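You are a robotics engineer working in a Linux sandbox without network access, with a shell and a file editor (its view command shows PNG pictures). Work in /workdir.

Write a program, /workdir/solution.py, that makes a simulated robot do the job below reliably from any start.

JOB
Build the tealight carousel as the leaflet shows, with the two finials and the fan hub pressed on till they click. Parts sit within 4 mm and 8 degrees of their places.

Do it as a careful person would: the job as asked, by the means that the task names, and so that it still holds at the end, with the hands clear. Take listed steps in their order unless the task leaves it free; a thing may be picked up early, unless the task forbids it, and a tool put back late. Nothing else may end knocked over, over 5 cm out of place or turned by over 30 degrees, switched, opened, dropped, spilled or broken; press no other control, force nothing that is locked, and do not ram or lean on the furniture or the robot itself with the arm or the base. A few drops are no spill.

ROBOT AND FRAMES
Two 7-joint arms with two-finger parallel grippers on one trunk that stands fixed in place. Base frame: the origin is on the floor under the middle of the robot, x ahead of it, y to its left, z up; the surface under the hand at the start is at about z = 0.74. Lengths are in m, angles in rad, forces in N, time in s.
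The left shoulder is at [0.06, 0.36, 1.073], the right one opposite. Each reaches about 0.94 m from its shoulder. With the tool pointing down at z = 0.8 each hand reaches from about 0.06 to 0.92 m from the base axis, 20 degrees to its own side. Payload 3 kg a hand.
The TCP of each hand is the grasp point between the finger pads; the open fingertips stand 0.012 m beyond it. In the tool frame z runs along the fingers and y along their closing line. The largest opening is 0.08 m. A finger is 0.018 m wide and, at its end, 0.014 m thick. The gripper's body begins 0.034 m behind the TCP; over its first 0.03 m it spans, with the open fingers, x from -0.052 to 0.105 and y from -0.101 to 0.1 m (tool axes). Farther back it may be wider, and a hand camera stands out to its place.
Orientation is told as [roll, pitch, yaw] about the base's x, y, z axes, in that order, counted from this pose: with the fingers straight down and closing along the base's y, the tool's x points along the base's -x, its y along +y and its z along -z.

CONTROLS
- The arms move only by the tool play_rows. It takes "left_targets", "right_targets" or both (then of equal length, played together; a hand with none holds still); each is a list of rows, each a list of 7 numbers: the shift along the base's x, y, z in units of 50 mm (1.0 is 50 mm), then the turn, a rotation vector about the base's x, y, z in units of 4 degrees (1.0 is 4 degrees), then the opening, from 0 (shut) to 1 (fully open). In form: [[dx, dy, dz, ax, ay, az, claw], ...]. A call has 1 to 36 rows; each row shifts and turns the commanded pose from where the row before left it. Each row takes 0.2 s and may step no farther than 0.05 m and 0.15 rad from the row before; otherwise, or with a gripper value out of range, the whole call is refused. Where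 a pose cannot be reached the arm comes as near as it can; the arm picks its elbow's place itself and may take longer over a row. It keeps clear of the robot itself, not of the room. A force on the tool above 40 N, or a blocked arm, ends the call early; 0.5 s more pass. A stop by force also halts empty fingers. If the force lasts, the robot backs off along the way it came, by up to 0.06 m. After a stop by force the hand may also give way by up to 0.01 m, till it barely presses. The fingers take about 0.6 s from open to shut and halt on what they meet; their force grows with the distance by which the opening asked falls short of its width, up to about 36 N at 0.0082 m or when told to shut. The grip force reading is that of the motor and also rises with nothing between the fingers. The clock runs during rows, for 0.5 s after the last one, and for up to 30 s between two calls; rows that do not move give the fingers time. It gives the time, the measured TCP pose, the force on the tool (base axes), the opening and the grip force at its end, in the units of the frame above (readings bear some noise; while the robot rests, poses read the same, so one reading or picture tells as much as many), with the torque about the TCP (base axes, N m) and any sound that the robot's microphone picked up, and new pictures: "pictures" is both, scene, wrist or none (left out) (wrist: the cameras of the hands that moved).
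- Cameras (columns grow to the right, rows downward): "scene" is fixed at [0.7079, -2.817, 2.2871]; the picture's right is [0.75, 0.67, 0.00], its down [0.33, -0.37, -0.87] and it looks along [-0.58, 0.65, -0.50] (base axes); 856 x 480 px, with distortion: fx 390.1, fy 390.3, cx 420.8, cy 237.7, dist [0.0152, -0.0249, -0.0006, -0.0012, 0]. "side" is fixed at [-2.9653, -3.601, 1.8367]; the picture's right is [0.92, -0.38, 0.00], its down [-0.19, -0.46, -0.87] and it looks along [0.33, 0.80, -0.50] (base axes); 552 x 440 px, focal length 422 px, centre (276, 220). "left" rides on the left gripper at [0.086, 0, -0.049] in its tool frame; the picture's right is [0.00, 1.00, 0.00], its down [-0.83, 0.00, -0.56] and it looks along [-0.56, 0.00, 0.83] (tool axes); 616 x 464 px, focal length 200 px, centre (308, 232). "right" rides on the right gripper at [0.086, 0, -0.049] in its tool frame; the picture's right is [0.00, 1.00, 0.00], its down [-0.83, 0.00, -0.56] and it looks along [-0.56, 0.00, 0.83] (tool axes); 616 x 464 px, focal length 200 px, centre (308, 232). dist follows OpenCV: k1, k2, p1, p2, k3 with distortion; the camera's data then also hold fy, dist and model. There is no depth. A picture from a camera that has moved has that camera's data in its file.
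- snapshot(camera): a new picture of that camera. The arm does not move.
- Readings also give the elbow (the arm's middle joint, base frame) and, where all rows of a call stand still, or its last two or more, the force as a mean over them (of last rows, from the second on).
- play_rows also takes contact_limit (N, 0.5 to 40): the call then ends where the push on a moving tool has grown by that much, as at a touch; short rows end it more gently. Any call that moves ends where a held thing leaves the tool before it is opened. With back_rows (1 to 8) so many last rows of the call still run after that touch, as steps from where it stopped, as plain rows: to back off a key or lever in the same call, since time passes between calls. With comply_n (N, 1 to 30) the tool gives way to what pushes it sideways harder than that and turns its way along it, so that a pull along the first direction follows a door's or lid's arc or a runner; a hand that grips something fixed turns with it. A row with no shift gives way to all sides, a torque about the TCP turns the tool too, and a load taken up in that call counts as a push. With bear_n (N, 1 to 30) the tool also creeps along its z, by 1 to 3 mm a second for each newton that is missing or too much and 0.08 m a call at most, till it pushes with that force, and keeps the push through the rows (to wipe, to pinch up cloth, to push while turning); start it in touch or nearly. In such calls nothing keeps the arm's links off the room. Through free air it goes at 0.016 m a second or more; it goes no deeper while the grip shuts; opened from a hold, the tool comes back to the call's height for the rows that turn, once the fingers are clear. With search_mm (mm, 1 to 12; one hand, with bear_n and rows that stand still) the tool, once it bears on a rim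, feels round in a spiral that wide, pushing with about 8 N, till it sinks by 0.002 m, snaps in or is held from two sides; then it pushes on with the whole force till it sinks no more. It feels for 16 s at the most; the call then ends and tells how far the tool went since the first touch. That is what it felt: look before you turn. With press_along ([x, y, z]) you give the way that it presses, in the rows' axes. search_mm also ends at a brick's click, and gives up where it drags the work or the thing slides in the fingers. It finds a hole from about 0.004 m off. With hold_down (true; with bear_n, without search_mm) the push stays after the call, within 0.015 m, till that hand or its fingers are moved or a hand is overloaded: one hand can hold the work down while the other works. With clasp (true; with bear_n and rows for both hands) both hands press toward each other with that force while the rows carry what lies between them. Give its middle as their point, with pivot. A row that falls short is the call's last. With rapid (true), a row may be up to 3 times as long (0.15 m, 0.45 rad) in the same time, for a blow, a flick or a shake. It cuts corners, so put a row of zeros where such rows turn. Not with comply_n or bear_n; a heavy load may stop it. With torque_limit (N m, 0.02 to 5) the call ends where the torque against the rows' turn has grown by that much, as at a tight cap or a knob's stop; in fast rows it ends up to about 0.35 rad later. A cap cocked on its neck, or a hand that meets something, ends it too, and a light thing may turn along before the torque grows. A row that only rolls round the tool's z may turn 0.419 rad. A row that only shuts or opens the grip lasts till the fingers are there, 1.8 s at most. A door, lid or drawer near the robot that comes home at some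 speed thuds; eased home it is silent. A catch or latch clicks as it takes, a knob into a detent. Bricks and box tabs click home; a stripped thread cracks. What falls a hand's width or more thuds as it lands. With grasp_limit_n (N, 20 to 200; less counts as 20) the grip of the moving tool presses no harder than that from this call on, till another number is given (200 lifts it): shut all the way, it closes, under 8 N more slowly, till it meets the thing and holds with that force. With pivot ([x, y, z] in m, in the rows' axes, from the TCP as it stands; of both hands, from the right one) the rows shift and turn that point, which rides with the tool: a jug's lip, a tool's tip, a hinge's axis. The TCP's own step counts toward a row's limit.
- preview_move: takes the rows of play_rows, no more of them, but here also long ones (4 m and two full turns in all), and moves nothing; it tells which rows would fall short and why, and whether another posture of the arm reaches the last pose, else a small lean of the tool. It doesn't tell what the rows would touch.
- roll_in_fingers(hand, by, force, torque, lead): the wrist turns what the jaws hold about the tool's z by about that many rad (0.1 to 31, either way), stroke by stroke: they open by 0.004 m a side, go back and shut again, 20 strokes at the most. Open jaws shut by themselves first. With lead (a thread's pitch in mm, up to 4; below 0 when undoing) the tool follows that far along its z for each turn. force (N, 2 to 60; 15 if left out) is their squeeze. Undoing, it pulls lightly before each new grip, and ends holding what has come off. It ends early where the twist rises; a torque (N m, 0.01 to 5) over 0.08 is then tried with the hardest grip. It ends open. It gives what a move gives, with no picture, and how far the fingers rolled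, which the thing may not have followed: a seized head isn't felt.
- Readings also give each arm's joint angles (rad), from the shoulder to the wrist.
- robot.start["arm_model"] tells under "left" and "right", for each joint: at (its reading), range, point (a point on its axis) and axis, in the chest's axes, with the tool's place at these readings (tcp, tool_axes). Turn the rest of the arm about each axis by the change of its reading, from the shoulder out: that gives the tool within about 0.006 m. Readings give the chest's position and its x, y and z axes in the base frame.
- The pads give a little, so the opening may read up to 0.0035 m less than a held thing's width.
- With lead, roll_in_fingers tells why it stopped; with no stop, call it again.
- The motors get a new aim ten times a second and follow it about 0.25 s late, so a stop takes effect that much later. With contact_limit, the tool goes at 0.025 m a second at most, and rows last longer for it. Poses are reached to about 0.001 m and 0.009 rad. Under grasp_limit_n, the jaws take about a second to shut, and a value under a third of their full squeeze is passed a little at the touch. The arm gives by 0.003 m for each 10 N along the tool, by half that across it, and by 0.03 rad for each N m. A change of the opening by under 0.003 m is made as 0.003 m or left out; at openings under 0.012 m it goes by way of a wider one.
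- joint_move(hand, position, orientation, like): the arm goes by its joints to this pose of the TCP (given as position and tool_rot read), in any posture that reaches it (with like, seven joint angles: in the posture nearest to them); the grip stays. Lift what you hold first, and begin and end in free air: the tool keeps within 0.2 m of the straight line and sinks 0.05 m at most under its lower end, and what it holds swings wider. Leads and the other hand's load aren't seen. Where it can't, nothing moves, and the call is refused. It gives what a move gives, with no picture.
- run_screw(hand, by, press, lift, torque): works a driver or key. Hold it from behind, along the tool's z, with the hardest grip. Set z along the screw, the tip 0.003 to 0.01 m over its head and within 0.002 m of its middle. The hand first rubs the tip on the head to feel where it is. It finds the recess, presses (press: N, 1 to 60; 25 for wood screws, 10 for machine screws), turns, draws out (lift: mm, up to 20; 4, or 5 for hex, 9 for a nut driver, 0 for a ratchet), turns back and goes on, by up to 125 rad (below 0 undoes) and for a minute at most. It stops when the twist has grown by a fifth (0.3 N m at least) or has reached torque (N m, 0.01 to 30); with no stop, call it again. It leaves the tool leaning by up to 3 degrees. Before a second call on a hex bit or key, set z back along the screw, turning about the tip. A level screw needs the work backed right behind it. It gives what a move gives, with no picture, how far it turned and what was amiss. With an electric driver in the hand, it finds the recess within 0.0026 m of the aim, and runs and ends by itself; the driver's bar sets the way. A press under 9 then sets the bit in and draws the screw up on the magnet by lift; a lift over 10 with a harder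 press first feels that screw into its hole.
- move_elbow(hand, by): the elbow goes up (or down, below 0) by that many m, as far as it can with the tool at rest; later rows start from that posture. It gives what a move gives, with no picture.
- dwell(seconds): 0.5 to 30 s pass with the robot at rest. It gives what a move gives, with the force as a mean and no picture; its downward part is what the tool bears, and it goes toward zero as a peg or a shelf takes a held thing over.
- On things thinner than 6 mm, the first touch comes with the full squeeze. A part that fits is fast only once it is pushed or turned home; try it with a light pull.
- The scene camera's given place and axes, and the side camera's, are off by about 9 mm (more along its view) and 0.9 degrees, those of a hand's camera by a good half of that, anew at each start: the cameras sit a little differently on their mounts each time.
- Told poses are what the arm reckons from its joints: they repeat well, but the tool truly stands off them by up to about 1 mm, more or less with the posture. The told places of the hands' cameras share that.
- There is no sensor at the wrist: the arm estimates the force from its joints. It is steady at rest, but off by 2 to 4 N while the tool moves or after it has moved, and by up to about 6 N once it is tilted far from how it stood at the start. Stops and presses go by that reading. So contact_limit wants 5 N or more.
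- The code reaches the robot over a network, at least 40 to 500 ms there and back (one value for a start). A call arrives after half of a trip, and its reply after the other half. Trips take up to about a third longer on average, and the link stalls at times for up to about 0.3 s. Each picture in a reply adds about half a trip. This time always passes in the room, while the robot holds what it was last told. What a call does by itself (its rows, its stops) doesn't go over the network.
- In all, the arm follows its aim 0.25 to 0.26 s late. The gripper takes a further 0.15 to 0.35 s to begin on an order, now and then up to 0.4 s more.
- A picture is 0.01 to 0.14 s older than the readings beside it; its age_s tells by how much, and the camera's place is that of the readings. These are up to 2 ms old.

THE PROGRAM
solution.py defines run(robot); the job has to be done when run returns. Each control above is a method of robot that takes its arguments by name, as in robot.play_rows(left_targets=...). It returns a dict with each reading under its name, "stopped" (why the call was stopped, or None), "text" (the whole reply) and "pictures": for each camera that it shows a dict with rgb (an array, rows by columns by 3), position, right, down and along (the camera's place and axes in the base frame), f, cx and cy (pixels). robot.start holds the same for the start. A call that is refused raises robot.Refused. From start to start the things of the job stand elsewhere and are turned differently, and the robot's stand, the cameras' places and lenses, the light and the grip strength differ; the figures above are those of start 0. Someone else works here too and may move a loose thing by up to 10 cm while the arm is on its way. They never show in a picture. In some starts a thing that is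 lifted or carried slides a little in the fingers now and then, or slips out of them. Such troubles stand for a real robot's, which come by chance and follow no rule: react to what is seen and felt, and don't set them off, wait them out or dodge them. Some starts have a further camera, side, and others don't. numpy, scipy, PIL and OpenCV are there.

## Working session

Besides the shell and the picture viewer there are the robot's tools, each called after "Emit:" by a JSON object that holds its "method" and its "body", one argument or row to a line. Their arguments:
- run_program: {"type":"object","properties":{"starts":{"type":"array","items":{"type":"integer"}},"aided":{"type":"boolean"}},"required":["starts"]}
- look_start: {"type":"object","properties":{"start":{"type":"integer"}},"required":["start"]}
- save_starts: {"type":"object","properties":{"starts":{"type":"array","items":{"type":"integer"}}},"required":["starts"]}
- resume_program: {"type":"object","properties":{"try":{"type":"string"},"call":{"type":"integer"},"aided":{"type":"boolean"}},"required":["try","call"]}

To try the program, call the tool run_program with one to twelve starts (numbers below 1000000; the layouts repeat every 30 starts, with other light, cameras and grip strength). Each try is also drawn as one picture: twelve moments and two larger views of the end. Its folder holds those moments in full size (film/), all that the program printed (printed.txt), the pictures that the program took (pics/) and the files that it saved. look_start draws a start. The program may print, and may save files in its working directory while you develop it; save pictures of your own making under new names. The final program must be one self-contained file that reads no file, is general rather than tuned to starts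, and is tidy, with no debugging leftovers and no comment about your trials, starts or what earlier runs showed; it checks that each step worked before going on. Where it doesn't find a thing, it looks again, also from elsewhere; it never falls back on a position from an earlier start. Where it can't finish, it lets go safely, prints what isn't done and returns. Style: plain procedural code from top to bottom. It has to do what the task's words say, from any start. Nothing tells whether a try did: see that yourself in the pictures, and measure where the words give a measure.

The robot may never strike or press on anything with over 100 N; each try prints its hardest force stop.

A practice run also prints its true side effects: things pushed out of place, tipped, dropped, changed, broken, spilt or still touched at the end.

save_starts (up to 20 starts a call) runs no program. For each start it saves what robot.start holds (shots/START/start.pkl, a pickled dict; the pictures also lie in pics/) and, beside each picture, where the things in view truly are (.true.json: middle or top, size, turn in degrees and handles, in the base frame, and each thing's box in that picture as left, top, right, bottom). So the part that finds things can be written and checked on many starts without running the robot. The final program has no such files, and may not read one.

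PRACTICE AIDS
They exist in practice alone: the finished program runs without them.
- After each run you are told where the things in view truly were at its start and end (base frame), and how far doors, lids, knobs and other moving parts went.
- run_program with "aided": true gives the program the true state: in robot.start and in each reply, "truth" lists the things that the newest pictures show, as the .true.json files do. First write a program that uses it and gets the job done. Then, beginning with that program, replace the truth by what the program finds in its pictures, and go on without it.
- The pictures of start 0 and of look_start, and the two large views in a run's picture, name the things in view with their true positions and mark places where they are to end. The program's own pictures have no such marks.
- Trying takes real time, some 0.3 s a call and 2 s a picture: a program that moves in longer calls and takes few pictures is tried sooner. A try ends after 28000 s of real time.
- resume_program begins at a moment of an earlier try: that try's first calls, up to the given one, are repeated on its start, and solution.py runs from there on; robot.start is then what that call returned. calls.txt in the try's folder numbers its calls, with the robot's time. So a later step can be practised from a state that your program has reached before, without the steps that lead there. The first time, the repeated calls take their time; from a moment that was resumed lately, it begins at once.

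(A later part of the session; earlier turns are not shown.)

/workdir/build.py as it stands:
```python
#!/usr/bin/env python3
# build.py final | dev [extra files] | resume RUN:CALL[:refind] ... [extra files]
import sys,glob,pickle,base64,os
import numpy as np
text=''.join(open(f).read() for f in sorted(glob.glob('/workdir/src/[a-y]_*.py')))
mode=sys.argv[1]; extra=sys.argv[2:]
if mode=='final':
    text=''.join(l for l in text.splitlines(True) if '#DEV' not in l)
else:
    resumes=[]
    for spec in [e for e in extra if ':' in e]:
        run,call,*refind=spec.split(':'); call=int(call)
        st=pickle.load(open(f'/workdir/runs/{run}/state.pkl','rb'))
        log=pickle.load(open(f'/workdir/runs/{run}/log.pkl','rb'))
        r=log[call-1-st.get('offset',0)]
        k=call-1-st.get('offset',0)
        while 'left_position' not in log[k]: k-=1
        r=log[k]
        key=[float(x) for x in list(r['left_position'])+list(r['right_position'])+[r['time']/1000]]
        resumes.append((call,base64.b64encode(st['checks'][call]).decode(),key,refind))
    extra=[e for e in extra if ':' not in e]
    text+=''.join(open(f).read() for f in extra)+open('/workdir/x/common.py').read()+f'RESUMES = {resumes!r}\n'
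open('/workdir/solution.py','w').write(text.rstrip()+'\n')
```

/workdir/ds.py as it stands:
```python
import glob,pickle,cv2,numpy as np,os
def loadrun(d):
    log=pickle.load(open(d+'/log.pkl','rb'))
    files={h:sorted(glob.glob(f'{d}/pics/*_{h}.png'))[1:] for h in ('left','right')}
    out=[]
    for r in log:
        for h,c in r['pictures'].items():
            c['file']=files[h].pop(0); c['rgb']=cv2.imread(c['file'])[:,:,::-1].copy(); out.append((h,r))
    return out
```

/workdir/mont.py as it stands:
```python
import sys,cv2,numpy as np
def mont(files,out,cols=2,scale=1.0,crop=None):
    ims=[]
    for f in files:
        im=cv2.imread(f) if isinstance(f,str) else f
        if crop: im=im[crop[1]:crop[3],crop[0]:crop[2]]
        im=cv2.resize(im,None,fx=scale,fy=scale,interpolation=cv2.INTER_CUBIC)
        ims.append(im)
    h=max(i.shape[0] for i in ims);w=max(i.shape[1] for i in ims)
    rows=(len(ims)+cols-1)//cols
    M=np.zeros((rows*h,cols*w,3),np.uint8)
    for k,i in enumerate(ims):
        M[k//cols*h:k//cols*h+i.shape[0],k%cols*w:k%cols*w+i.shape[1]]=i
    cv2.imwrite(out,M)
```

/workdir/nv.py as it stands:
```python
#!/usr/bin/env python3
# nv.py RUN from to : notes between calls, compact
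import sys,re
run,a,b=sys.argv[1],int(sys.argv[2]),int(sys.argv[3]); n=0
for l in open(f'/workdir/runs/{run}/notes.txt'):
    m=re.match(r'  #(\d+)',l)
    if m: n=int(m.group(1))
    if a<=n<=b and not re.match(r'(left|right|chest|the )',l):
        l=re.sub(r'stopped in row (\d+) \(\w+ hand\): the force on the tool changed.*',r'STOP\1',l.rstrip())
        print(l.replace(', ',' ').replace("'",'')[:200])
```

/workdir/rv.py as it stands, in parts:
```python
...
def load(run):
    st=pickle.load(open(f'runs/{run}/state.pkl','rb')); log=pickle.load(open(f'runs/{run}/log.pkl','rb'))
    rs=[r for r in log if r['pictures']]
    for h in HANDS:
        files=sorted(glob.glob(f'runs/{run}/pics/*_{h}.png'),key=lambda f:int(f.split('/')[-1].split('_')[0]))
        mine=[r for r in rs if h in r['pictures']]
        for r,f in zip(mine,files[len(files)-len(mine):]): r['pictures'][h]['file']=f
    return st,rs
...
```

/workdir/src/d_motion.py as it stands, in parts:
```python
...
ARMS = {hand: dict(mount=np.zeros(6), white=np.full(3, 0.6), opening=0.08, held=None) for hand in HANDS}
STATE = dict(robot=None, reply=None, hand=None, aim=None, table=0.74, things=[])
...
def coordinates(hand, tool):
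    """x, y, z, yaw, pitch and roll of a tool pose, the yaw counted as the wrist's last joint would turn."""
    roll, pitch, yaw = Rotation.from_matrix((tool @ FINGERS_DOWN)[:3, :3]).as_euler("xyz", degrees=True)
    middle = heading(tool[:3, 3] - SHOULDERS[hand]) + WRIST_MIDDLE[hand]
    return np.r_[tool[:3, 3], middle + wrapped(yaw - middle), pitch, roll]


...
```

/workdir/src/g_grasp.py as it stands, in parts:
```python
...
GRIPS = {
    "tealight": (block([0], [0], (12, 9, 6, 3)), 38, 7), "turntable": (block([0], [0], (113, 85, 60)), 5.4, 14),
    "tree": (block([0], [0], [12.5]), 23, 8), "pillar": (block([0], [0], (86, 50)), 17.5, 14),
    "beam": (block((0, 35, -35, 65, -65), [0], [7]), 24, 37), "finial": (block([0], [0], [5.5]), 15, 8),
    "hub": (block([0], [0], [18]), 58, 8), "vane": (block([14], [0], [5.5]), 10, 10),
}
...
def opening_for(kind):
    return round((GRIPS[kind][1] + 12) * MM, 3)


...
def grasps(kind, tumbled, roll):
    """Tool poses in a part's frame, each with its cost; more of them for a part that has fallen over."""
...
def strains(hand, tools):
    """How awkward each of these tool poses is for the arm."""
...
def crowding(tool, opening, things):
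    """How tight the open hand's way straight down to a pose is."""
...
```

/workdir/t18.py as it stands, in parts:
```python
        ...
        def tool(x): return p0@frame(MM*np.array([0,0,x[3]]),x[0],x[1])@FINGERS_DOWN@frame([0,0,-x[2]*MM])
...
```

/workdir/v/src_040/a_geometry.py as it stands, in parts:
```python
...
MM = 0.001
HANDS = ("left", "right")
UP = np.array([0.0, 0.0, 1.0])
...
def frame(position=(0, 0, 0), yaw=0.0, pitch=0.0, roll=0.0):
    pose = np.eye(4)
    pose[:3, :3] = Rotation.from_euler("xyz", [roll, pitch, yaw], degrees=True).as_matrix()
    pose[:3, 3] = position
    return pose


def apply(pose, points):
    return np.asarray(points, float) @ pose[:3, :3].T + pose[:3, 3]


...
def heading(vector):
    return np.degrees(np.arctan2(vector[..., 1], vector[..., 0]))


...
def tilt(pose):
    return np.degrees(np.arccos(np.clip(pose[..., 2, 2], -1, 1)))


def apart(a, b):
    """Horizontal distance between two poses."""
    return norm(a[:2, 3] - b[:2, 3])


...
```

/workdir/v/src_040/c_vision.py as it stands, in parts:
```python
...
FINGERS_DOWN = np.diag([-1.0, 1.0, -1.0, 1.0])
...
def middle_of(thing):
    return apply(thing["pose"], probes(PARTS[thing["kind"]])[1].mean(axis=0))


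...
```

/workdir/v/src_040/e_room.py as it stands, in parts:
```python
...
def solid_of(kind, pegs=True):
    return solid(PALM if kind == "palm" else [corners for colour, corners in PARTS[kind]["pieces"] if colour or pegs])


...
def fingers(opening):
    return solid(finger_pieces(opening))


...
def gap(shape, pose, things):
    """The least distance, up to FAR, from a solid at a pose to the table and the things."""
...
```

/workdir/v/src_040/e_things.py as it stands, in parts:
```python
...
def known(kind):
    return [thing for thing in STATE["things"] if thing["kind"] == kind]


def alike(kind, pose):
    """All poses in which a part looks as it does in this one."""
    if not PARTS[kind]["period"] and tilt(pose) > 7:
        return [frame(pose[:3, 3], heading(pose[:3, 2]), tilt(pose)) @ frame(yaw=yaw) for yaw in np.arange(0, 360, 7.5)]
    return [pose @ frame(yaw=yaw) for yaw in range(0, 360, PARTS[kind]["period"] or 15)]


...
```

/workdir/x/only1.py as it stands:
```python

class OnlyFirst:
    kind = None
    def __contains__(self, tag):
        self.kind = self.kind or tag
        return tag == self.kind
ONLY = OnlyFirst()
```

```bash
cd /workdir; cat > t39.py <<'EOF'
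from rv import *
import dev,sys,time,pickle
dev.note=lambda *a:None
run,call,kind=sys.argv[1].split(':'); st=pickle.load(open(f'runs/{run}/state.pkl','rb'))
arms,state=pickle.loads(st['checks'][int(call)]); ARMS.update(arms); STATE.update(state)
th=max((x for x in known(kind) if not x['host']),key=lambda x:tilt(x['pose']))
for t in STATE['things']:
    if apart(t['pose'],th['pose'])<0.25: print(t['kind'],(middle_of(t)/MM).round(),round(heading(t['pose'][:3,0])))
S=np.array(alike(kind,th['pose']))
for hand in HANDS:
    ok=[]
    for cost,g in grasps(kind,True,0):
        s=strains(hand,S@g)
        for i in np.where(s<np.inf)[0]:
            if crowding(S[i]@g,opening_for(kind),STATE['things'])<np.inf: ok.append(coordinates(hand,S[i]@g)[3:].round())
    print(hand,len(ok),np.unique(np.array(ok)//10*10,axis=0).astype(int).tolist()[:40])
EOF
python3 t39.py 039_start147:296:tree
```

```text
base [619. 108. 759.] -90
hub [598. -73. 769.] -26
finial [ 477. -148.  769.] 0
finial [473. -89. 769.] 0
tree [ 576. -323.  776.] 0
tree [ 548. -148.  786.] 0
turntable [623. 112. 768.] 30
pillar [686. -45. 817.] 0
pillar [ 690. -100.  817.] 0
tray [ 582. -150.  758.] 4
tealight [562.  61. 767.] -75
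tealight [677.  60. 767.] -75
tree [500. -59. 767.] -25
left 0 []
right 0 []
```

```bash
cd /workdir; cat >> t39.py <<'EOF'
print(th['pose'].round(3))
for yaw in (97,-83):
    p=apply(th['pose'],GRIPS[kind][0][0]); tool=frame(p+0.0095*UP,yaw)@FINGERS_DOWN
    print([strains(h,tool[None]) for h in HANDS],[(t['kind'],round(gap(fingers(opening_for(kind)),tool,[t])/MM,1),round(gap(solid_of('palm'),tool,[t])/MM,1)) for t in STATE['things'] if apart(t['pose'],th['pose'])<0.2])
EOF
python3 t39.py 039_start147:296:tree | tail -6
```

```text
[[ 0.42 -0.9  -0.12  0.5 ]
 [-0.2  -0.22  0.96 -0.09]
 [-0.89 -0.38 -0.27  0.78]
 [ 0.    0.    0.    1.  ]]
[array([inf]), array([0.01])] [('hub', np.float64(26.3), np.float64(29.7)), ('finial', np.float64(28.4), 30.0), ('finial', np.float64(-3.5), 30.0), ('tree', np.float64(28.4), np.float64(17.8)), ('pillar', np.float64(28.4), 30.0), ('pillar', np.float64(28.4), 30.0), ('tray', np.float64(10.5), 30.0), ('tealight', np.float64(28.4), 30.0), ('tree', np.float64(5.9), np.float64(27.5))]
[array([0.]), array([inf])] [('hub', np.float64(26.3), np.float64(29.7)), ('finial', np.float64(28.4), 30.0), ('finial', np.float64(-3.5), 30.0), ('tree', np.float64(28.4), np.float64(23.8)), ('pillar', np.float64(28.4), 30.0), ('pillar', np.float64(28.4), 30.0), ('tray', np.float64(10.5), 30.0), ('tealight', np.float64(28.4), 30.0), ('tree', np.float64(5.9), np.float64(27.5))]
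```

```bash
cd /workdir; cat > rc.py <<'EOF'
#!/usr/bin/env python3
# rc.py RUN:call ... : the number in calls.txt that belongs to a checkpoint
import sys,pickle
for spec in sys.argv[1:]:
    if ':' not in spec: continue
    run,call=spec.split(':')[:2]; call=int(call)
    st=pickle.load(open(f'/workdir/runs/{run}/state.pkl','rb')); log=pickle.load(open(f'/workdir/runs/{run}/log.pkl','rb'))
    k=call-1-st.get('offset',0)
    while 'left_position' not in log[k]: k-=1
    t=log[k]['time']; L=[l.split() for l in open(f'/workdir/runs/{run}/calls.txt')]
    best=min((l for l in L if l[3]!='preview_move'),key=lambda l:abs(float(l[1])-t))
    print(run,call,'->',best[0],best[3],round(float(best[1])-t,2),'ok' if call in st['checks'] else 'NO CHECKPOINT')
EOF
chmod +x rc.py; S="039_start144:266 039_start150:319 039_start151:285 039_start147:296 039_start149:410 039_start152:393"; ./rc.py $S; ./build.py resume $S x/only1.py
```

```text
039_start144 266 -> 267 play_rows 0.0 ok
039_start150 319 -> 320 play_rows 0.0 ok
039_start151 285 -> 286 play_rows 0.0 ok
039_start147 296 -> 297 play_rows 0.0 ok
039_start149 410 -> 411 play_rows 0.0 ok
039_start152 393 -> 395 play_rows 0.0 ok
```

Emit:
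{"method": "resume_program", "body": {
  "try": "039_start144",
  "call": 267
}}

```text
start 144: the program ran to its end; ended at 653 s after 116 calls; force stops 0; side effects: none; picture: runs/041_start144/film.png
truly, at the start (base frame, m): carousel base middle [0.515, 0.174, 0.75], turned -85.0 degrees; carousel turntable middle [0.637, -0.157, 0.817], turned -85.0 degrees; green wooden tree middle [0.514, -0.103, 0.778], turned -85.0 degrees; green wooden tree middle [0.519, -0.156, 0.778], turned -85.0 degrees; green wooden tree middle [0.524, -0.208, 0.778], turned -85.0 degrees; turned pillar middle [0.652, 0.003, 0.808], turned -85.0 degrees; turned pillar middle [0.657, -0.052, 0.808], turned -85.0 degrees; cross beam middle [0.54, 0.397, 0.772], turned -3.0 degrees; fan vane middle [0.425, 0.5, 0.775], turned 87.0 degrees; fan vane middle [0.473, 0.497, 0.775], turned 87.0 degrees; fan vane middle [0.521, 0.494, 0.775], turned 87.0 degrees; fan vane middle [0.569, 0.492, 0.775], turned 87.0 degrees; fan vane middle [0.617, 0.489, 0.775], turned 87.0 degrees; fan vane middle [0.665, 0.487, 0.775], turned 87.0 degrees; cream tealight middle [0.366, 0.335, 0.759], turned 85.0 degrees; cream tealight middle [0.501, 0.338, 0.766], turned -93.0 degrees
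truly, at the end (base frame, m): carousel base middle [0.516, 0.174, 0.75], turned -85.0 degrees; carousel turntable middle [0.514, 0.172, 0.819], turned -83.0 degrees; green wooden tree middle [0.483, 0.169, 0.793], turned -98.0 degrees; green wooden tree middle [0.533, 0.147, 0.794], turned -7.0 degrees; green wooden tree middle [0.527, 0.201, 0.795], turned -128.0 degrees; turned pillar middle [0.652, 0.003, 0.808], turned -85.0 degrees; turned pillar middle [0.657, -0.052, 0.808], turned -85.0 degrees; cross beam middle [0.54, 0.397, 0.772], turned -3.0 degrees; fan vane middle [0.425, 0.5, 0.775], turned 87.0 degrees; fan vane middle [0.473, 0.497, 0.775], turned 87.0 degrees; fan vane middle [0.521, 0.494, 0.775], turned 87.0 degrees; fan vane middle [0.569, 0.492, 0.775], turned 87.0 degrees; fan vane middle [0.617, 0.489, 0.775], turned 87.0 degrees; fan vane middle [0.665, 0.487, 0.775], turned 87.0 degrees; cream tealight middle [0.463, 0.122, 0.761], turned 1.0 degrees; cream tealight middle [0.455, 0.215, 0.761], turned -117.0 degrees
enough
```

```bash
cd /workdir; ./nv.py 041_start144 266 345 | grep -v "^   shown\| p [lr] 2  t.*PIC\|^searched" | cut -c1-165 | head -60; python3 rv.py 041_start144 300-335 300 4
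```

```text
  #270 p r 30  t=446.9 [0.4792 -0.0283 0.8341] [-7.5 0.8 46.7] F [0.1 0.0 0.1] w 0.0352 0.0
  #273 p r 7  t=450.0 [0.4502 -0.0989 0.8186] [-7.2 0.4 46.2] F [0.6 0.6 0.3] w 0.0352 0.0
locate tree 2 0.65 [0.4 -0.4 -0.5 -1.2 0.7 -1.3] [0.4432 -0.1082 0.7746] tilt 106.8
  #276 p r 5  t=452.7 [0.4516 -0.099 0.8075] [-7.5 1.9 45.2] F [0.6 1.5 -1.2] w 0.0352 0.1
  #277 p r 7 {contact_limit: 7} t=454.7 [0.4519 -0.0994 0.7776] [-7.5 1.9 45.3] F [-1.2 1.4 -0.5] w 0.0352 0.0
  #278 p r 2  t=456.1 [0.4518 -0.0995 0.7776] [-7.5 1.9 45.2] F [-1.2 1.4 -0.4] w 0.0223 38.8
  #279 p r 5  t=457.6 [0.4513 -0.1 0.793] [-7.5 1.9 45.2] F [-0.5 0.7 -0.2] w 0.0223 38.7
  #281 p r 25  t=463.4 [0.4575 -0.201 0.8079] [7.2 0.5 -177.6] F [0.9 1.1 -1.6] w 0.0223 39.1
inspect tree 0.44 [0.1 0.0 -0.4 0.0 2.2 -0.0]
  #283 p r 8 {contact_limit: 6} t=467.7 [0.4571 -0.2006 0.777] [7.2 0.5 -177.1] F [0.7 -0.5 0.5] w 0.0223 38.7 STOP8
  #284 p r 2  t=468.9 [0.4576 -0.2015 0.7771] [7.2 0.5 -177.1] F [0.2 -0.5 -0.3] w 0.0352 0.1
  #285 p r 6  t=470.7 [0.457 -0.2018 0.8117] [7.2 0.5 -177.1] F [1.3 1.4 -0.3] w 0.0352 0.1
SAY setback tree at call 285 shunt
  #287 p r 36  t=478.6 [0.4379 -0.1842 0.9151] [0.9 0.4 -37.6] F [0.0 1.3 -0.4] w 0.0796 0.0
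  #288 p r 6  t=480.4 [0.4338 -0.1804 0.9159] [0.1 -0.1 -67.6] F [-0.2 0.8 -0.9] w 0.0796 0.1
  #291 p r 16  t=485.4 [0.4201 -0.2117 0.9161] [-0.1 -0.3 22.6] F [-0.7 1.6 -1.2] w 0.0796 0.0
  #294 p r 16  t=490.2 [0.4518 -0.2243 0.9158] [0.0 -0.1 112.2] F [-0.5 1.2 -0.3] w 0.0796 0.0
  #297 p r 16  t=495.1 [0.4641 -0.1931 0.9153] [-0.3 0.0 -157.3] F [-0.1 0.9 1.2] w 0.0796 0.1
  cand tree False [-72.4309 -383.3457 1.48] 0 score 0.47 good 0.31 low -14.1 False
  cand tree False [-64.5786 -378.7772 17.5503] 0 score 0.44 good 0.33 low 2.0 False
  cand tree False [-70.1231 -379.785 8.3994] 0 score 0.45 good 0.23 low -7.2 False
  cand tree False [-72.7748 -383.2905 1.2554] 0 score 0.44 good 0.31 low -14.3 False
  cand tree False [-60.3016 -386.9147 2.8856] 0 score 0.45 good 0.20 low -12.7 False
  cand tree False [-64.5484 -379.0726 15.8995] 0 score 0.43 good 0.31 low 0.3 False
  cand tree False [-69.2091 -384.0939 3.7204] 0 score 0.43 good 0.25 low -11.8 False
  cand tree False [-71.3498 -380.0842 9.3158] 0 score 0.44 good 0.28 low -6.2 False
  cand tree True [-67.1337 -379.3288 14.759] 29 score 0.57 good 0.36 low 1.9 False
  cand tree True [-75.131 -378.928 3.9749] 154 score 0.52 good 0.39 low 6.4 False
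  cand tree True [-70.1579 -379.7778 -5.542] 44 score 0.48 good 0.22 low -13.1 False
  cand tree True [-74.4637 -379.48 8.1068] 100 score 0.49 good 0.73 low 18.9 True
CHECKPOINT 298 tree real 169
choose tree roll 0 4.07 left [0.448 -0.206 0.775 -177.214 59.705 0.0] [0.533 0.205 0.794 -144.798 -40.0 0.0] tilt 0
  #300 p r 36  t=511.8 [0.3295 -0.5496 1.0499] [0.1 -0.2 -0.1] F [1.7 1.1 0.1] w 0.0796 0.1
  #301 m r 0 {hand: right by: 0.2} t=513.0 [0.3294 -0.5496 1.0498] [0.1 -0.2 0.0] F [1.0 1.1 0.2] w 0.0796 0.0  {right hand out of reach approached as far as the arm
  preview left hand would fall short: row 21 22 23 24 25 26 27 28 29 30 (row 21: the arm would meet the other arm; short by 0.02 m and 0.087 rad; another posture of 
  #306 p l 36  t=521.6 [0.447 -0.2055 0.9943] [0.2 59.7 -177.2] F [-1.1 2.9 0.4] w 0.0354 0.2
  #307 p l 9  t=524.0 [0.4464 -0.2061 0.8253] [0.2 59.7 -177.2] F [-1.2 1.9 0.2] w 0.0354 0.1
locate tree 1 0.77 [0.3 -0.0 -0.2 0.3 -2.4 -1.1] [0.4685 -0.2046 0.7725] tilt 102.1
  #310 p l 6  t=526.8 [0.449 -0.2048 0.8042] [-0.9 62.0 -179.1] F [0.1 1.5 0.5] w 0.0354 0.0
  #311 p l 6 {contact_limit: 7} t=528.6 [0.4478 -0.2044 0.7745] [-0.9 62.0 -179.1] F [-1.2 1.3 -0.2] w 0.0354 0.1
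  #312 p l 2  t=529.9 [0.4477 -0.2045 0.7744] [-0.9 62.0 -179.1] F [-1.0 1.3 0.1] w 0.0223 38.8
  #313 p l 5  t=531.5 [0.4482 -0.2044 0.7912] [-0.9 62.0 -179.1] F [-0.5 1.9 -3.2] w 0.0223 38.7
  #315 p l 28  t=537.9 [0.5509 0.1682 0.9248] [-0.2 -39.8 -144.5] F [-1.9 1.5 -0.1] w 0.0223 38.8
  #318 p l 10  t=541.5 [0.5334 0.2055 0.8326] [-0.4 -40.2 -144.6] F [-2.6 1.1 0.1] w 0.0223 39.0
inspect tree 0.49 [0.4 0.0 -0.2 -0.2 1.4 0.1]
   spin 0.84 -1.0
locate turntable 2 0.9 [0.4 0.2 0.5 -0.6 0.5 0.0] [0.5158 0.1739 0.7603] tilt 0.8
  #321 p l 12  t=546.8 [0.5343 0.206 0.8091] [-0.1 -42.0 -144.7] F [-1.8 1.7 -0.6] w 0.0223 38.7
inspect tree 0.41 [0.9 -0.2 -0.2 0.1 2.3 -0.1]
   spin 0.66 0.0
locate turntable 3 0.82 [0.0 -0.0 -0.1 0.1 -0.1 0.0] [0.5158 0.1738 0.7602] tilt 0.6
  #323 p l 2  t=549.9 [0.5341 0.206 0.8056] [0.2 -44.2 -144.9] F [-0.9 1.2 -1.3] w 0.0223 38.8
over [-0.2 0.2 11.3 0.0 -0.1 -0.0]
  #324 p l 18 {bear_n: 10 press_along: [0 0 -1]} t=554.0 [0.5349 0.2062 0.7916] [0.4 -44.2 -145.1] F [-1.8 1.3 10.0] w 0.0223 38.4
inserted tree [0.5676 0.4286 -2.72]
  #325 p l 2  t=555.8 [0.535 0.2063 0.7918] [0.2 -44.2 -144.9] F [-1.8 1.0 0.7] w 0.0352 0.0
  #326 p l 6  t=557.5 [0.5343 0.2059 0.8238] [0.2 -44.1 -144.9] F [-1.3 1.6 -3.1] w 0.0352 0.1
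locate tree 1 0.68 [1.4 1.0 -2.2 0.5 -0.4 -0.0] [0.5303 0.2031 0.7721] tilt 0.0
CHECKPOINT 327 tree real 204
choose tree roll 0 3.03 left [0.516 -0.156 0.78 -165.0 15.0 0.0] [0.534 0.146 0.796 -84.864 14.563 -0.472] tilt 1
```

View /workdir/v/r.png

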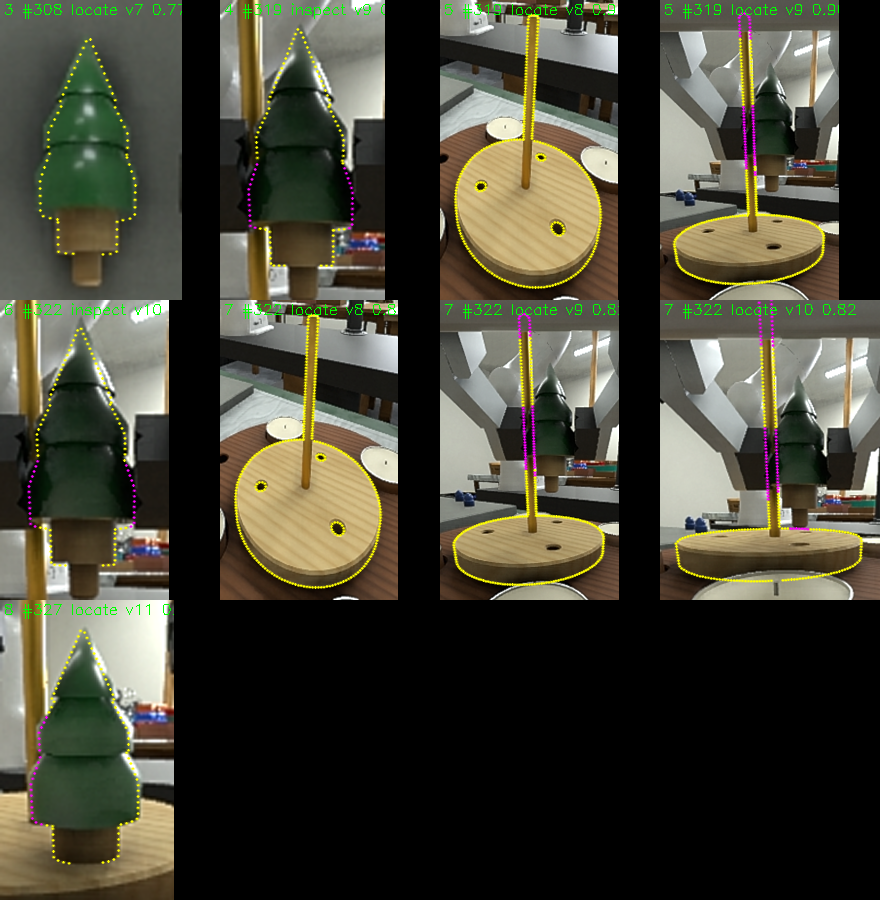

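Emit:
{"method": "resume_program", "body": {
  "try": "039_start150",
  "call": 320
}}

```text
start 150: the program ran to its end; ended at 755 s after 86 calls; force stops 0; side effects: none; picture: runs/042_start150/film.png
truly, at the start (base frame, m): carousel base middle [0.631, -0.041, 0.75], turned -84.0 degrees; carousel turntable middle [0.72, -0.365, 0.817], turned -90.0 degrees; green wooden tree middle [0.598, -0.479, 0.768], turned 2.0 degrees; green wooden tree middle [0.603, -0.353, 0.778], turned -90.0 degrees; green wooden tree middle [0.603, -0.406, 0.778], turned -90.0 degrees; turned pillar middle [0.75, -0.207, 0.808], turned -90.0 degrees; turned pillar middle [0.75, -0.263, 0.808], turned -90.0 degrees; cross beam middle [0.645, 0.204, 0.772], turned 1.0 degrees; fan vane middle [0.523, 0.297, 0.775], turned 91.0 degrees; fan vane middle [0.571, 0.298, 0.775], turned 91.0 degrees; fan vane middle [0.619, 0.299, 0.775], turned 91.0 degrees; fan vane middle [0.667, 0.3, 0.775], turned 91.0 degrees; fan vane middle [0.715, 0.301, 0.775], turned 91.0 degrees; fan vane middle [0.763, 0.302, 0.775], turned 91.0 degrees; cream tealight middle [0.521, 0.137, 0.766], turned -14.0 degrees; cream tealight middle [0.583, 0.136, 0.766], turned 160.0 degrees
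truly, at the end (base frame, m): carousel base middle [0.632, -0.041, 0.75], turned -84.0 degrees; carousel turntable middle [0.635, -0.043, 0.819], turned -85.0 degrees; green wooden tree middle [0.603, -0.045, 0.795], turned 113.0 degrees; green wooden tree middle [0.652, -0.068, 0.792], turned -146.0 degrees; green wooden tree middle [0.647, -0.014, 0.794], turned 5.0 degrees; turned pillar middle [0.75, -0.207, 0.808], turned -90.0 degrees; turned pillar middle [0.75, -0.263, 0.808], turned -90.0 degrees; cross beam middle [0.645, 0.204, 0.772], turned 1.0 degrees; fan vane middle [0.523, 0.297, 0.775], turned 91.0 degrees; fan vane middle [0.571, 0.298, 0.775], turned 91.0 degrees; fan vane middle [0.619, 0.299, 0.775], turned 91.0 degrees; fan vane middle [0.667, 0.3, 0.775], turned 91.0 degrees; fan vane middle [0.715, 0.301, 0.775], turned 91.0 degrees; fan vane middle [0.763, 0.302, 0.775], turned 91.0 degrees; cream tealight middle [0.684, 0.012, 0.761], turned -9.0 degrees; cream tealight middle [0.57, 0.0, 0.761], turned 152.0 degrees
enough
```

Emit:
{"method": "resume_program", "body": {
  "try": "039_start147",
  "call": 297
}}

```text
start 147: the program ran to its end; ended at 963 s after 119 calls; force stops 0; side effects: none; picture: runs/043_start147/film.png
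truly, at the start (base frame, m): carousel base middle [0.618, 0.11, 0.75], turned -90.0 degrees; carousel turntable middle [0.669, -0.204, 0.817], turned -86.0 degrees; green wooden tree middle [0.547, -0.148, 0.778], turned -86.0 degrees; green wooden tree middle [0.576, -0.323, 0.768], turned 84.0 degrees; green wooden tree middle [0.504, -0.326, 0.768], turned -114.0 degrees; turned pillar middle [0.687, -0.044, 0.808], turned -86.0 degrees; turned pillar middle [0.691, -0.1, 0.808], turned -86.0 degrees; cross beam middle [0.588, 0.333, 0.772], turned 0.0 degrees; fan vane middle [0.468, 0.429, 0.775], turned 90.0 degrees; fan vane middle [0.516, 0.429, 0.775], turned 90.0 degrees; fan vane middle [0.564, 0.429, 0.775], turned 90.0 degrees; fan vane middle [0.612, 0.429, 0.775], turned 90.0 degrees; fan vane middle [0.66, 0.429, 0.775], turned 90.0 degrees; fan vane middle [0.708, 0.429, 0.775], turned 90.0 degrees; cream tealight middle [0.44, 0.227, 0.759], turned 178.0 degrees; cream tealight middle [0.549, 0.224, 0.759], turned 180.0 degrees
truly, at the end (base frame, m): carousel base middle [0.619, 0.11, 0.75], turned -90.0 degrees; carousel turntable middle [0.621, 0.112, 0.819], turned -90.0 degrees; green wooden tree middle [0.636, 0.084, 0.794], turned 5.0 degrees; green wooden tree middle [0.59, 0.111, 0.795], turned -170.0 degrees; green wooden tree middle [0.636, 0.138, 0.792], turned 31.0 degrees; turned pillar middle [0.687, -0.044, 0.808], turned -86.0 degrees; turned pillar middle [0.691, -0.1, 0.808], turned -86.0 degrees; cross beam middle [0.588, 0.333, 0.772], turned 0.0 degrees; fan vane middle [0.468, 0.429, 0.775], turned 90.0 degrees; fan vane middle [0.516, 0.429, 0.775], turned 90.0 degrees; fan vane middle [0.564, 0.429, 0.775], turned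 90.0 degrees; fan vane middle [0.612, 0.429, 0.775], turned 90.0 degrees; fan vane middle [0.66, 0.429, 0.775], turned 90.0 degrees; fan vane middle [0.708, 0.429, 0.775], turned 90.0 degrees; cream tealight middle [0.676, 0.061, 0.761], turned 141.0 degrees; cream tealight middle [0.562, 0.157, 0.761], turned 136.0 degrees
enough
```

Emit:
{"method": "resume_program", "body": {
  "try": "039_start152",
  "call": 395
}}

```text
start 152: the program ran to its end; ended at 841 s after 87 calls; force stops 0; side effects: none; picture: runs/044_start152/film.png
truly, at the start (base frame, m): carousel base middle [0.514, 0.026, 0.75], turned -90.0 degrees; carousel turntable middle [0.57, -0.315, 0.817], turned -90.0 degrees; green wooden tree middle [0.453, -0.25, 0.778], turned -90.0 degrees; green wooden tree middle [0.503, -0.423, 0.768], turned -179.0 degrees; green wooden tree middle [0.42, -0.429, 0.768], turned -170.0 degrees; turned pillar middle [0.6, -0.157, 0.808], turned -90.0 degrees; turned pillar middle [0.6, -0.213, 0.808], turned -90.0 degrees; cross beam middle [0.488, 0.233, 0.772], turned 0.0 degrees; fan vane middle [0.368, 0.329, 0.775], turned 90.0 degrees; fan vane middle [0.416, 0.329, 0.775], turned 90.0 degrees; fan vane middle [0.464, 0.329, 0.775], turned 90.0 degrees; fan vane middle [0.512, 0.329, 0.775], turned 90.0 degrees; fan vane middle [0.56, 0.329, 0.775], turned 90.0 degrees; fan vane middle [0.608, 0.329, 0.775], turned 90.0 degrees; cream tealight middle [0.345, 0.217, 0.766], turned -169.0 degrees; cream tealight middle [0.453, 0.172, 0.766], turned -90.0 degrees
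truly, at the end (base frame, m): carousel base middle [0.515, 0.026, 0.75], turned -90.0 degrees; carousel turntable middle [0.515, 0.026, 0.819], turned -89.0 degrees; green wooden tree middle [0.529, 0.054, 0.794], turned -59.0 degrees; green wooden tree middle [0.484, 0.026, 0.794], turned -56.0 degrees; green wooden tree middle [0.53, 0.0, 0.794], turned 74.0 degrees; turned pillar middle [0.515, -0.054, 0.809], turned 72.0 degrees; turned pillar middle [0.515, 0.106, 0.81], turned -31.0 degrees; cross beam middle [0.488, 0.233, 0.772], turned 0.0 degrees; fan vane middle [0.368, 0.329, 0.775], turned 90.0 degrees; fan vane middle [0.416, 0.329, 0.775], turned 90.0 degrees; fan vane middle [0.464, 0.329, 0.775], turned 90.0 degrees; fan vane middle [0.512, 0.329, 0.775], turned 90.0 degrees; fan vane middle [0.56, 0.329, 0.775], turned 90.0 degrees; fan vane middle [0.608, 0.329, 0.775], turned 90.0 degrees; cream tealight middle [0.571, -0.021, 0.761], turned 169.0 degrees; cream tealight middle [0.457, -0.022, 0.761], turned -102.0 degrees
enough
```

```bash
cd /workdir; for r in 042_start150 043_start147 044_start152; do echo == $r; grep -v "^  #\|^   s\|^  cand\|inf$\|^searched\|^over" runs/$r/notes.txt | sed 's/, / /g' | cut -c1-140 | head -24; done
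```

```text
== 042_start150
CHECKPOINT 319 tree real 248
choose tree roll 0 5.1 right [0.585 -0.394 0.775 -91.3 62.425 0.0] [0.654 -0.07 0.796 141.205 -42.947 -1.24] tilt 2
choose tree roll 0 3.76 right [0.709 -0.151 0.763 71.3 7.752 -14.431] [0.585 -0.387 0.78 -91.3 7.425 0.0] tilt 107
locate tree 2 0.64 [0.4 -1.6 -2.1 -2.4 0.0 1.2] [0.7071 -0.1656 0.7554] tilt 109.6
pick blocked
SAY setback tree at call 331 shunt
CHECKPOINT 343 tree real 277
choose tree roll 0 5.0 right [0.585 -0.394 0.775 -89.496 61.354 0.0] [0.654 -0.07 0.796 141.205 -42.947 -1.24] tilt 2
choose tree roll 0 5.19 right [0.748 -0.391 0.779 50.504 -31.354 0.0] [0.622 0.041 0.778 140.98 57.0 -0.0] tilt 18
choose tree roll 0 5.58 right [0.586 -0.218 0.779 -49.496 -31.354 0.0] [0.622 0.041 0.778 140.98 57.0 -0.0] tilt 18
choose tree roll 0 5.0 right [0.585 -0.394 0.775 -89.496 61.354 0.0] [0.654 -0.07 0.796 141.205 -42.947 -1.24] tilt 2
choose tree roll 11 3.76 right [0.709 -0.154 0.763 -94.323 0.73 10.957] [0.584 -0.385 0.78 100.857 3.925 -3.087] tilt 106
locate tree 2 0.76 [-0.4 -0.5 -0.2 -0.6 -4.2 0.5] [0.7063 -0.1656 0.7565] tilt 105.5
inspect tree 0.88 [0.6 -0.6 1.9 -0.2 3.6 0.5]
SAY setback tree at call 364 shunt
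CHECKPOINT 376 tree real 330
choose tree roll 0 4.95 right [0.586 -0.395 0.776 -80.637 59.363 0.0] [0.654 -0.07 0.796 141.205 -42.947 -1.24] tilt 2
locate tree 2 0.7 [-0.5 0.2 0.1 0.2 1.5 0.7] [0.5818 -0.3745 0.7739] tilt 104.8
inspect tree 0.47 [-1.7 -0.5 0.8 0.5 -5.3 -0.4]
locate turntable 2 0.84 [1.5 0.1 -1.0 -1.5 0.8 -1.1] [0.6333 -0.0412 0.7601] tilt 2.5
inspect tree 0.36 [0.6 -0.5 -0.1 -0.4 1.7 0.5]
locate turntable 3 0.85 [0.0 -0.2 0.2 -0.0 0.1 0.5] [0.6333 -0.0414 0.7602] tilt 2.5
inserted tree [1.0944 0.0596 -4.5868]
locate tree 1 0.46 [2.4 -1.9 -3.4 2.2 1.2 0.0] [0.6531 -0.0682 0.7727] tilt 0.0
== 043_start147
CHECKPOINT 296 tree real 260
choose tree roll 0 5.43 left [0.48 -0.246 0.775 -182.953 60.492 0.0] [0.62 0.188 0.782 -75.126 -27.0 -0.0] tilt 18
choose tree roll 0 7.56 right [0.697 -0.231 0.775 -82.953 60.492 -0.0] [0.62 0.189 0.782 -45.126 -27.0 0.0] tilt 18
choose tree roll 0 3.1 right [0.578 -0.321 0.77 45.0 15.0 0.0] [0.586 0.111 0.795 149.874 15.0 -0.0] tilt 0
locate tree 2 0.79 [-0.4 -0.7 0.9 0.0 0.0 0.0] [0.576 -0.3238 0.7493] tilt 0.0
inspect tree 0.74 [-0.4 -0.3 -0.2 0.0 -1.4 -0.0]
locate turntable 2 0.92 [-0.2 0.1 1.9 -0.2 0.4 0.0] [0.6189 0.1095 0.7611] tilt 0.4
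inspect tree 0.7 [0.2 -0.1 0.1 0.0 0.5 0.0]
locate turntable 3 0.87 [0.1 0.1 -0.1 0.0 -0.1 -0.1] [0.6191 0.1095 0.761] tilt 0.3
inserted tree [-0.3507 0.6713 -2.3654]
CHECKPOINT 323 tree real 321
choose tree roll 0 5.43 left [0.48 -0.246 0.775 -182.953 60.492 0.0] [0.62 0.188 0.782 -75.126 -27.0 -0.0] tilt 18
choose tree roll 0 3.33 left [0.545 -0.148 0.78 -180.0 15.0 0.0] [0.635 0.08 0.797 -90.308 14.868 -0.298] tilt 0
locate tree 2 0.85 [-0.3 -0.2 0.2 0.0 0.0 0.0] [0.5471 -0.1481 0.7582] tilt 0.0
inspect tree 0.6 [0.9 -0.0 0.2 -0.4 2.3 -0.1]
locate turntable 2 0.87 [-0.1 0.1 -0.0 -0.6 -2.7 0.5] [0.619 0.1097 0.761] tilt 2.6
inspect tree 0.65 [-0.5 -0.2 -0.0 0.3 -1.2 0.1]
locate turntable 3 0.8 [0.0 0.5 0.4 0.3 -0.0 -0.1] [0.619 0.1102 0.7614] tilt 2.5
inserted tree [0.9725 -0.9013 -4.0127]
locate tree 1 0.54 [1.4 0.1 -1.0 0.5 2.5 -0.0] [0.6353 0.0836 0.7757] tilt 0.0
CHECKPOINT 353 tree real 388
choose tree roll 0 4.64 left [0.48 -0.246 0.775 -182.953 60.492 0.0] [0.638 0.142 0.796 -136.839 -43.545 2.873] tilt 3
choose tree roll 0 4.64 left [0.48 -0.246 0.775 -182.953 60.492 0.0] [0.638 0.142 0.796 -136.839 -43.545 2.873] tilt 3
choose tree roll 11 2.85 right [0.502 -0.074 0.775 84.174 -3.316 4.165] [0.489 -0.247 0.774 166.682 -4.773 -2.932] tilt 105
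== 044_start152
CHECKPOINT 393 pillar real 252
choose pillar roll 0 2.87 right [0.419 -0.325 0.775 25.798 43.925 0.0] [0.516 -0.061 0.852 104.756 -45.0 0.0] tilt 0
choose pillar roll 0 4.01 right [0.496 -0.069 0.775 105.798 8.925 0.0] [0.381 -0.343 0.774 25.798 8.925 0.0] tilt 89
locate pillar 2 0.83 [0.1 0.1 1.0 0.4 -0.4 0.2] [0.5101 -0.1181 0.7687] tilt 88.7
inspect pillar 0.67 [0.3 0.1 -1.0 0.0 1.0 -0.1]
SAY setback pillar at call 412 shunt
CHECKPOINT 424 pillar real 287
choose pillar roll 0 2.81 right [0.413 -0.327 0.775 26.284 33.817 0.0] [0.519 -0.061 0.851 119.756 -55.0 0.0] tilt 0
locate pillar 2 0.74 [4.5 2.2 1.1 1.0 -0.2 0.0] [0.3355 -0.3648 0.7668] tilt 88.2
inspect pillar 0.6 [1.4 0.0 0.0 -0.2 0.6 0.1]
locate base 2 0.88 [0.5 1.1 -0.1 0.0 0.0 -0.1] [0.5156 0.0266 0.7594] tilt 0.0
inspect pillar 0.64 [-0.1 -0.1 0.3 -0.1 -0.2 -0.2]
locate base 3 0.89 [0.0 0.0 -0.0 0.0 0.0 -0.0] [0.5156 0.0267 0.7594] tilt 0.0
inserted pillar [1.166 0.2071 4.2953]
felt [1.566 -2.5929 0.5953]
CHECKPOINT 453 pillar real 330
choose pillar roll 0 0.84 right [0.6 -0.213 0.848 60.0 0.0 0.0] [0.516 0.107 0.849 119.619 0.0 0.0] tilt 0
locate pillar 2 0.92 [-0.4 -0.7 0.5 0.2 -0.1 -0.0] [0.6001 -0.2134 0.7591] tilt 0.3
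inspect pillar 0.86 [-0.6 0.4 0.9 -0.1 -0.4 -0.0]
locate base 2 0.83 [-0.2 -0.9 0.3 0.0 0.0 0.9] [0.5154 0.0258 0.7597] tilt 0.0
inspect pillar 0.82 [0.6 -0.1 0.2 0.0 0.4 -0.1]
locate base 3 0.87 [-0.0 -0.0 -0.2 0.0 0.0 -0.1] [0.5154 0.0258 0.7595] tilt 0.0
inserted pillar [0.4376 0.5131 0.1305]
SAY enough
```

```bash
cd /workdir; cat > x/nodirect.py <<'EOF'

plain_free = free_places
def free_places(kind):
    import sys
    caller = sys._getframe(1)
    if caller.f_code.co_name == "destinations" and tilt(caller.f_locals["thing"]["pose"]) > 30:
        return []
    return plain_free(kind)
EOF
S="039_start144:266 039_start150:319 039_start151:285 039_start147:296 039_start149:410 039_start152:393"; ./build.py resume $S x/only1.py x/nodirect.py
```

```text
(no output)
```

Emit:
{"method": "resume_program", "body": {
  "try": "039_start144",
  "call": 267
}}

```text
start 144: the program ran to its end; ended at 744 s after 161 calls; force stops 0; side effects: none; picture: runs/045_start144/film.png
truly, at the start (base frame, m): carousel base middle [0.515, 0.174, 0.75], turned -85.0 degrees; carousel turntable middle [0.637, -0.157, 0.817], turned -85.0 degrees; green wooden tree middle [0.514, -0.103, 0.778], turned -85.0 degrees; green wooden tree middle [0.519, -0.156, 0.778], turned -85.0 degrees; green wooden tree middle [0.524, -0.208, 0.778], turned -85.0 degrees; turned pillar middle [0.652, 0.003, 0.808], turned -85.0 degrees; turned pillar middle [0.657, -0.052, 0.808], turned -85.0 degrees; cross beam middle [0.54, 0.397, 0.772], turned -3.0 degrees; fan vane middle [0.425, 0.5, 0.775], turned 87.0 degrees; fan vane middle [0.473, 0.497, 0.775], turned 87.0 degrees; fan vane middle [0.521, 0.494, 0.775], turned 87.0 degrees; fan vane middle [0.569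, 0.492, 0.775], turned 87.0 degrees; fan vane middle [0.617, 0.489, 0.775], turned 87.0 degrees; fan vane middle [0.665, 0.487, 0.775], turned 87.0 degrees; cream tealight middle [0.366, 0.335, 0.759], turned 85.0 degrees; cream tealight middle [0.501, 0.338, 0.766], turned -93.0 degrees
truly, at the end (base frame, m): carousel base middle [0.516, 0.174, 0.75], turned -85.0 degrees; carousel turntable middle [0.518, 0.176, 0.819], turned -87.0 degrees; green wooden tree middle [0.486, 0.174, 0.795], turned -8.0 degrees; green wooden tree middle [0.534, 0.149, 0.794], turned -10.0 degrees; green wooden tree middle [0.531, 0.203, 0.792], turned -112.0 degrees; turned pillar middle [0.652, 0.003, 0.808], turned -85.0 degrees; turned pillar middle [0.657, -0.052, 0.808], turned -85.0 degrees; cross beam middle [0.54, 0.397, 0.772], turned -3.0 degrees; fan vane middle [0.425, 0.5, 0.775], turned 87.0 degrees; fan vane middle [0.473, 0.497, 0.775], turned 87.0 degrees; fan vane middle [0.521, 0.494, 0.775], turned 87.0 degrees; fan vane middle [0.569, 0.492, 0.775], turned 87.0 degrees; fan vane middle [0.617, 0.489, 0.775], turned 87.0 degrees; fan vane middle [0.665, 0.487, 0.775], turned 87.0 degrees; cream tealight middle [0.463, 0.122, 0.761], turned 1.0 degrees; cream tealight middle [0.455, 0.215, 0.761], turned -117.0 degrees
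enough
```

Emit:
{"method": "resume_program", "body": {
  "try": "039_start151",
  "call": 286
}}

```text
start 151: the program ran to its end; ended at 798 s after 158 calls; force stops 0; side effects: none; picture: runs/046_start151/film.png
truly, at the start (base frame, m): carousel base middle [0.694, 0.152, 0.75], turned -89.0 degrees; carousel turntable middle [0.72, -0.165, 0.817], turned -90.0 degrees; green wooden tree middle [0.603, -0.1, 0.778], turned -90.0 degrees; green wooden tree middle [0.603, -0.153, 0.778], turned -90.0 degrees; green wooden tree middle [0.553, -0.267, 0.768], turned -49.0 degrees; turned pillar middle [0.75, -0.007, 0.808], turned -90.0 degrees; turned pillar middle [0.75, -0.063, 0.808], turned -90.0 degrees; cross beam middle [0.638, 0.383, 0.772], turned 0.0 degrees; fan vane middle [0.518, 0.479, 0.775], turned 90.0 degrees; fan vane middle [0.566, 0.479, 0.775], turned 90.0 degrees; fan vane middle [0.614, 0.479, 0.775], turned 90.0 degrees; fan vane middle [0.662, 0.479, 0.775], turned 90.0 degrees; fan vane middle [0.71, 0.479, 0.775], turned 90.0 degrees; fan vane middle [0.758, 0.479, 0.775], turned 90.0 degrees; cream tealight middle [0.495, 0.353, 0.766], turned -175.0 degrees; cream tealight middle [0.607, 0.275, 0.759], turned 0.0 degrees
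truly, at the end (base frame, m): carousel base middle [0.696, 0.155, 0.75], turned -92.0 degrees; carousel turntable middle [0.699, 0.157, 0.819], turned -91.0 degrees; green wooden tree middle [0.713, 0.129, 0.794], turned -16.0 degrees; green wooden tree middle [0.667, 0.157, 0.795], turned -62.0 degrees; green wooden tree middle [0.714, 0.183, 0.792], turned -152.0 degrees; turned pillar middle [0.75, -0.007, 0.808], turned -90.0 degrees; turned pillar middle [0.75, -0.063, 0.808], turned -90.0 degrees; cross beam middle [0.638, 0.383, 0.772], turned 0.0 degrees; fan vane middle [0.518, 0.479, 0.775], turned 90.0 degrees; fan vane middle [0.566, 0.479, 0.775], turned 90.0 degrees; fan vane middle [0.614, 0.479, 0.775], turned 90.0 degrees; fan vane middle [0.662, 0.479, 0.775], turned 90.0 degrees; fan vane middle [0.71, 0.479, 0.775], turned 90.0 degrees; fan vane middle [0.758, 0.479, 0.775], turned 90.0 degrees; cream tealight middle [0.639, 0.109, 0.761], turned 158.0 degrees; cream tealight middle [0.751, 0.106, 0.761], turned 96.0 degrees
enough
```

```bash
cd /workdir; cat > ns.sh <<'EOF'
#!/bin/bash
# ns.sh RUN [n]: notes in short
echo == $1; grep -v "^  #\|^   s\|^  cand\|inf$\|^searched\|^over\|^  preview" runs/$1/notes.txt | sed 's/, / /g; s/\(\.[0-9][0-9][0-9]\)[0-9]*/\1/g' | cut -c1-130 | head -${2:-24}
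EOF
chmod +x ns.sh; ./ns.sh 045_start144 18; ./ns.sh 046_start151 22
```

```text
== 045_start144
CHECKPOINT 266 tree real 0
choose tree roll 0 5.06 left [0.449 -0.202 0.776 -175.385 60.483 -0.0] [0.508 0.252 0.782 -99.798 -27.0 0.0] tilt 18
choose tree roll 0 2.56 right [0.451 -0.099 0.778 46.551 0.606 -7.227] [0.457 -0.201 0.778 182.678 0.606 7.227] tilt 105
locate tree 2 0.73 [0.2 -0.3 -0.5 -1.2 1.2 -1.8] [0.443 -0.108 0.774] tilt 107.2
inspect tree 0.36 [0.1 -0.0 -0.7 0.0 1.3 -0.1]
SAY setback tree at call 285 shunt
CHECKPOINT 298 tree real 45
choose tree roll 0 3.96 left [0.448 -0.205 0.776 -178.33 55.841 0.0] [0.508 0.252 0.782 -99.798 -27.0 0.0] tilt 18
locate tree 1 0.83 [0.3 0.1 -0.4 0.7 -6.1 0.1] [0.468 -0.204 0.772] tilt 107.0
inspect tree 0.49 [-0.6 -0.0 1.1 0.6 -2.8 -0.6]
locate base 2 0.76 [0.0 -1.2 0.2 0.0 0.0 0.6] [0.515 0.172 0.76] tilt 0.0
inspect tree 0.41 [-0.3 0.1 0.1 0.1 -1.0 -0.1]
locate base 3 0.76 [0.1 0.0 0.4 0.0 0.0 0.2] [0.515 0.172 0.760] tilt 0.0
inserted tree [0.730 0.084 -1.183]
SAY setback tree at call 327 
CHECKPOINT 339 tree real 93
choose tree roll 0 3.04 left [0.516 -0.156 0.78 -165.0 15.0 0.0] [0.534 0.145 0.797 -84.007 15.0 0.0] tilt 0
locate tree 2 0.84 [0.2 -0.0 0.1 0.0 0.0 -0.0] [0.519 -0.155 0.758] tilt 0.0
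== 046_start151
CHECKPOINT 285 tree real 209
choose tree roll 0 4.82 left [0.529 -0.193 0.774 -179.179 59.038 0.0] [0.7 0.233 0.782 -61.619 -22.0 0.0] tilt 18
choose tree roll 0 2.34 right [0.586 -0.05 0.773 80.821 4.038 0.0] [0.537 -0.193 0.773 180.821 4.038 0.0] tilt 99
locate tree 2 0.7 [0.4 0.9 2.2 -9.1 -0.3 -1.4] [0.584 -0.061 0.773] tilt 108.0
inspect tree 0.48 [0.2 -0.1 0.4 -0.0 6.9 -0.2]
SAY setback tree at call 304 shunt
CHECKPOINT 317 tree real 249
choose tree roll 0 4.24 left [0.527 -0.192 0.776 -180.116 59.475 0.0] [0.699 0.234 0.781 -61.619 -27.0 -0.0] tilt 18
locate tree 2 0.77 [0.2 0.5 -0.5 -1.4 0.8 0.2] [0.547 -0.191 0.773] tilt 103.7
inspect tree 0.48 [0.8 0.3 -1.7 0.2 4.1 -0.3]
locate base 2 0.74 [0.5 -0.7 0.8 0.0 0.0 0.5] [0.696 0.154 0.759] tilt 0.0
inspect tree 0.47 [0.3 -0.2 -1.3 0.2 2.9 -0.2]
locate base 3 0.77 [0.0 0.4 0.6 0.0 0.0 0.1] [0.696 0.154 0.760] tilt 0.0
inserted tree [0.172 1.373 0.167]
SAY setback tree at call 348 
CHECKPOINT 360 tree real 293
choose tree roll 0 3.71 left [0.601 -0.153 0.779 -180.0 15.0 0.0] [0.664 0.154 0.797 -150.958 15.0 0.0] tilt 0
locate tree 2 0.86 [0.2 0.5 -0.2 0.0 0.0 0.0] [0.603 -0.152 0.757] tilt 0.0
inspect tree 0.61 [0.1 0.4 -0.9 0.1 -0.5 0.0]
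locate turntable 2 0.92 [0.0 0.7 0.8 0.1 0.1 -0.7] [0.696 0.155 0.761] tilt 0.1
inspect tree 0.68 [0.0 0.0 -0.2 0.0 -0.2 -0.0]
locate turntable 3 0.95 [0.1 0.1 0.0 0.1 0.0 0.0] [0.697 0.155 0.761] tilt 0.2
```

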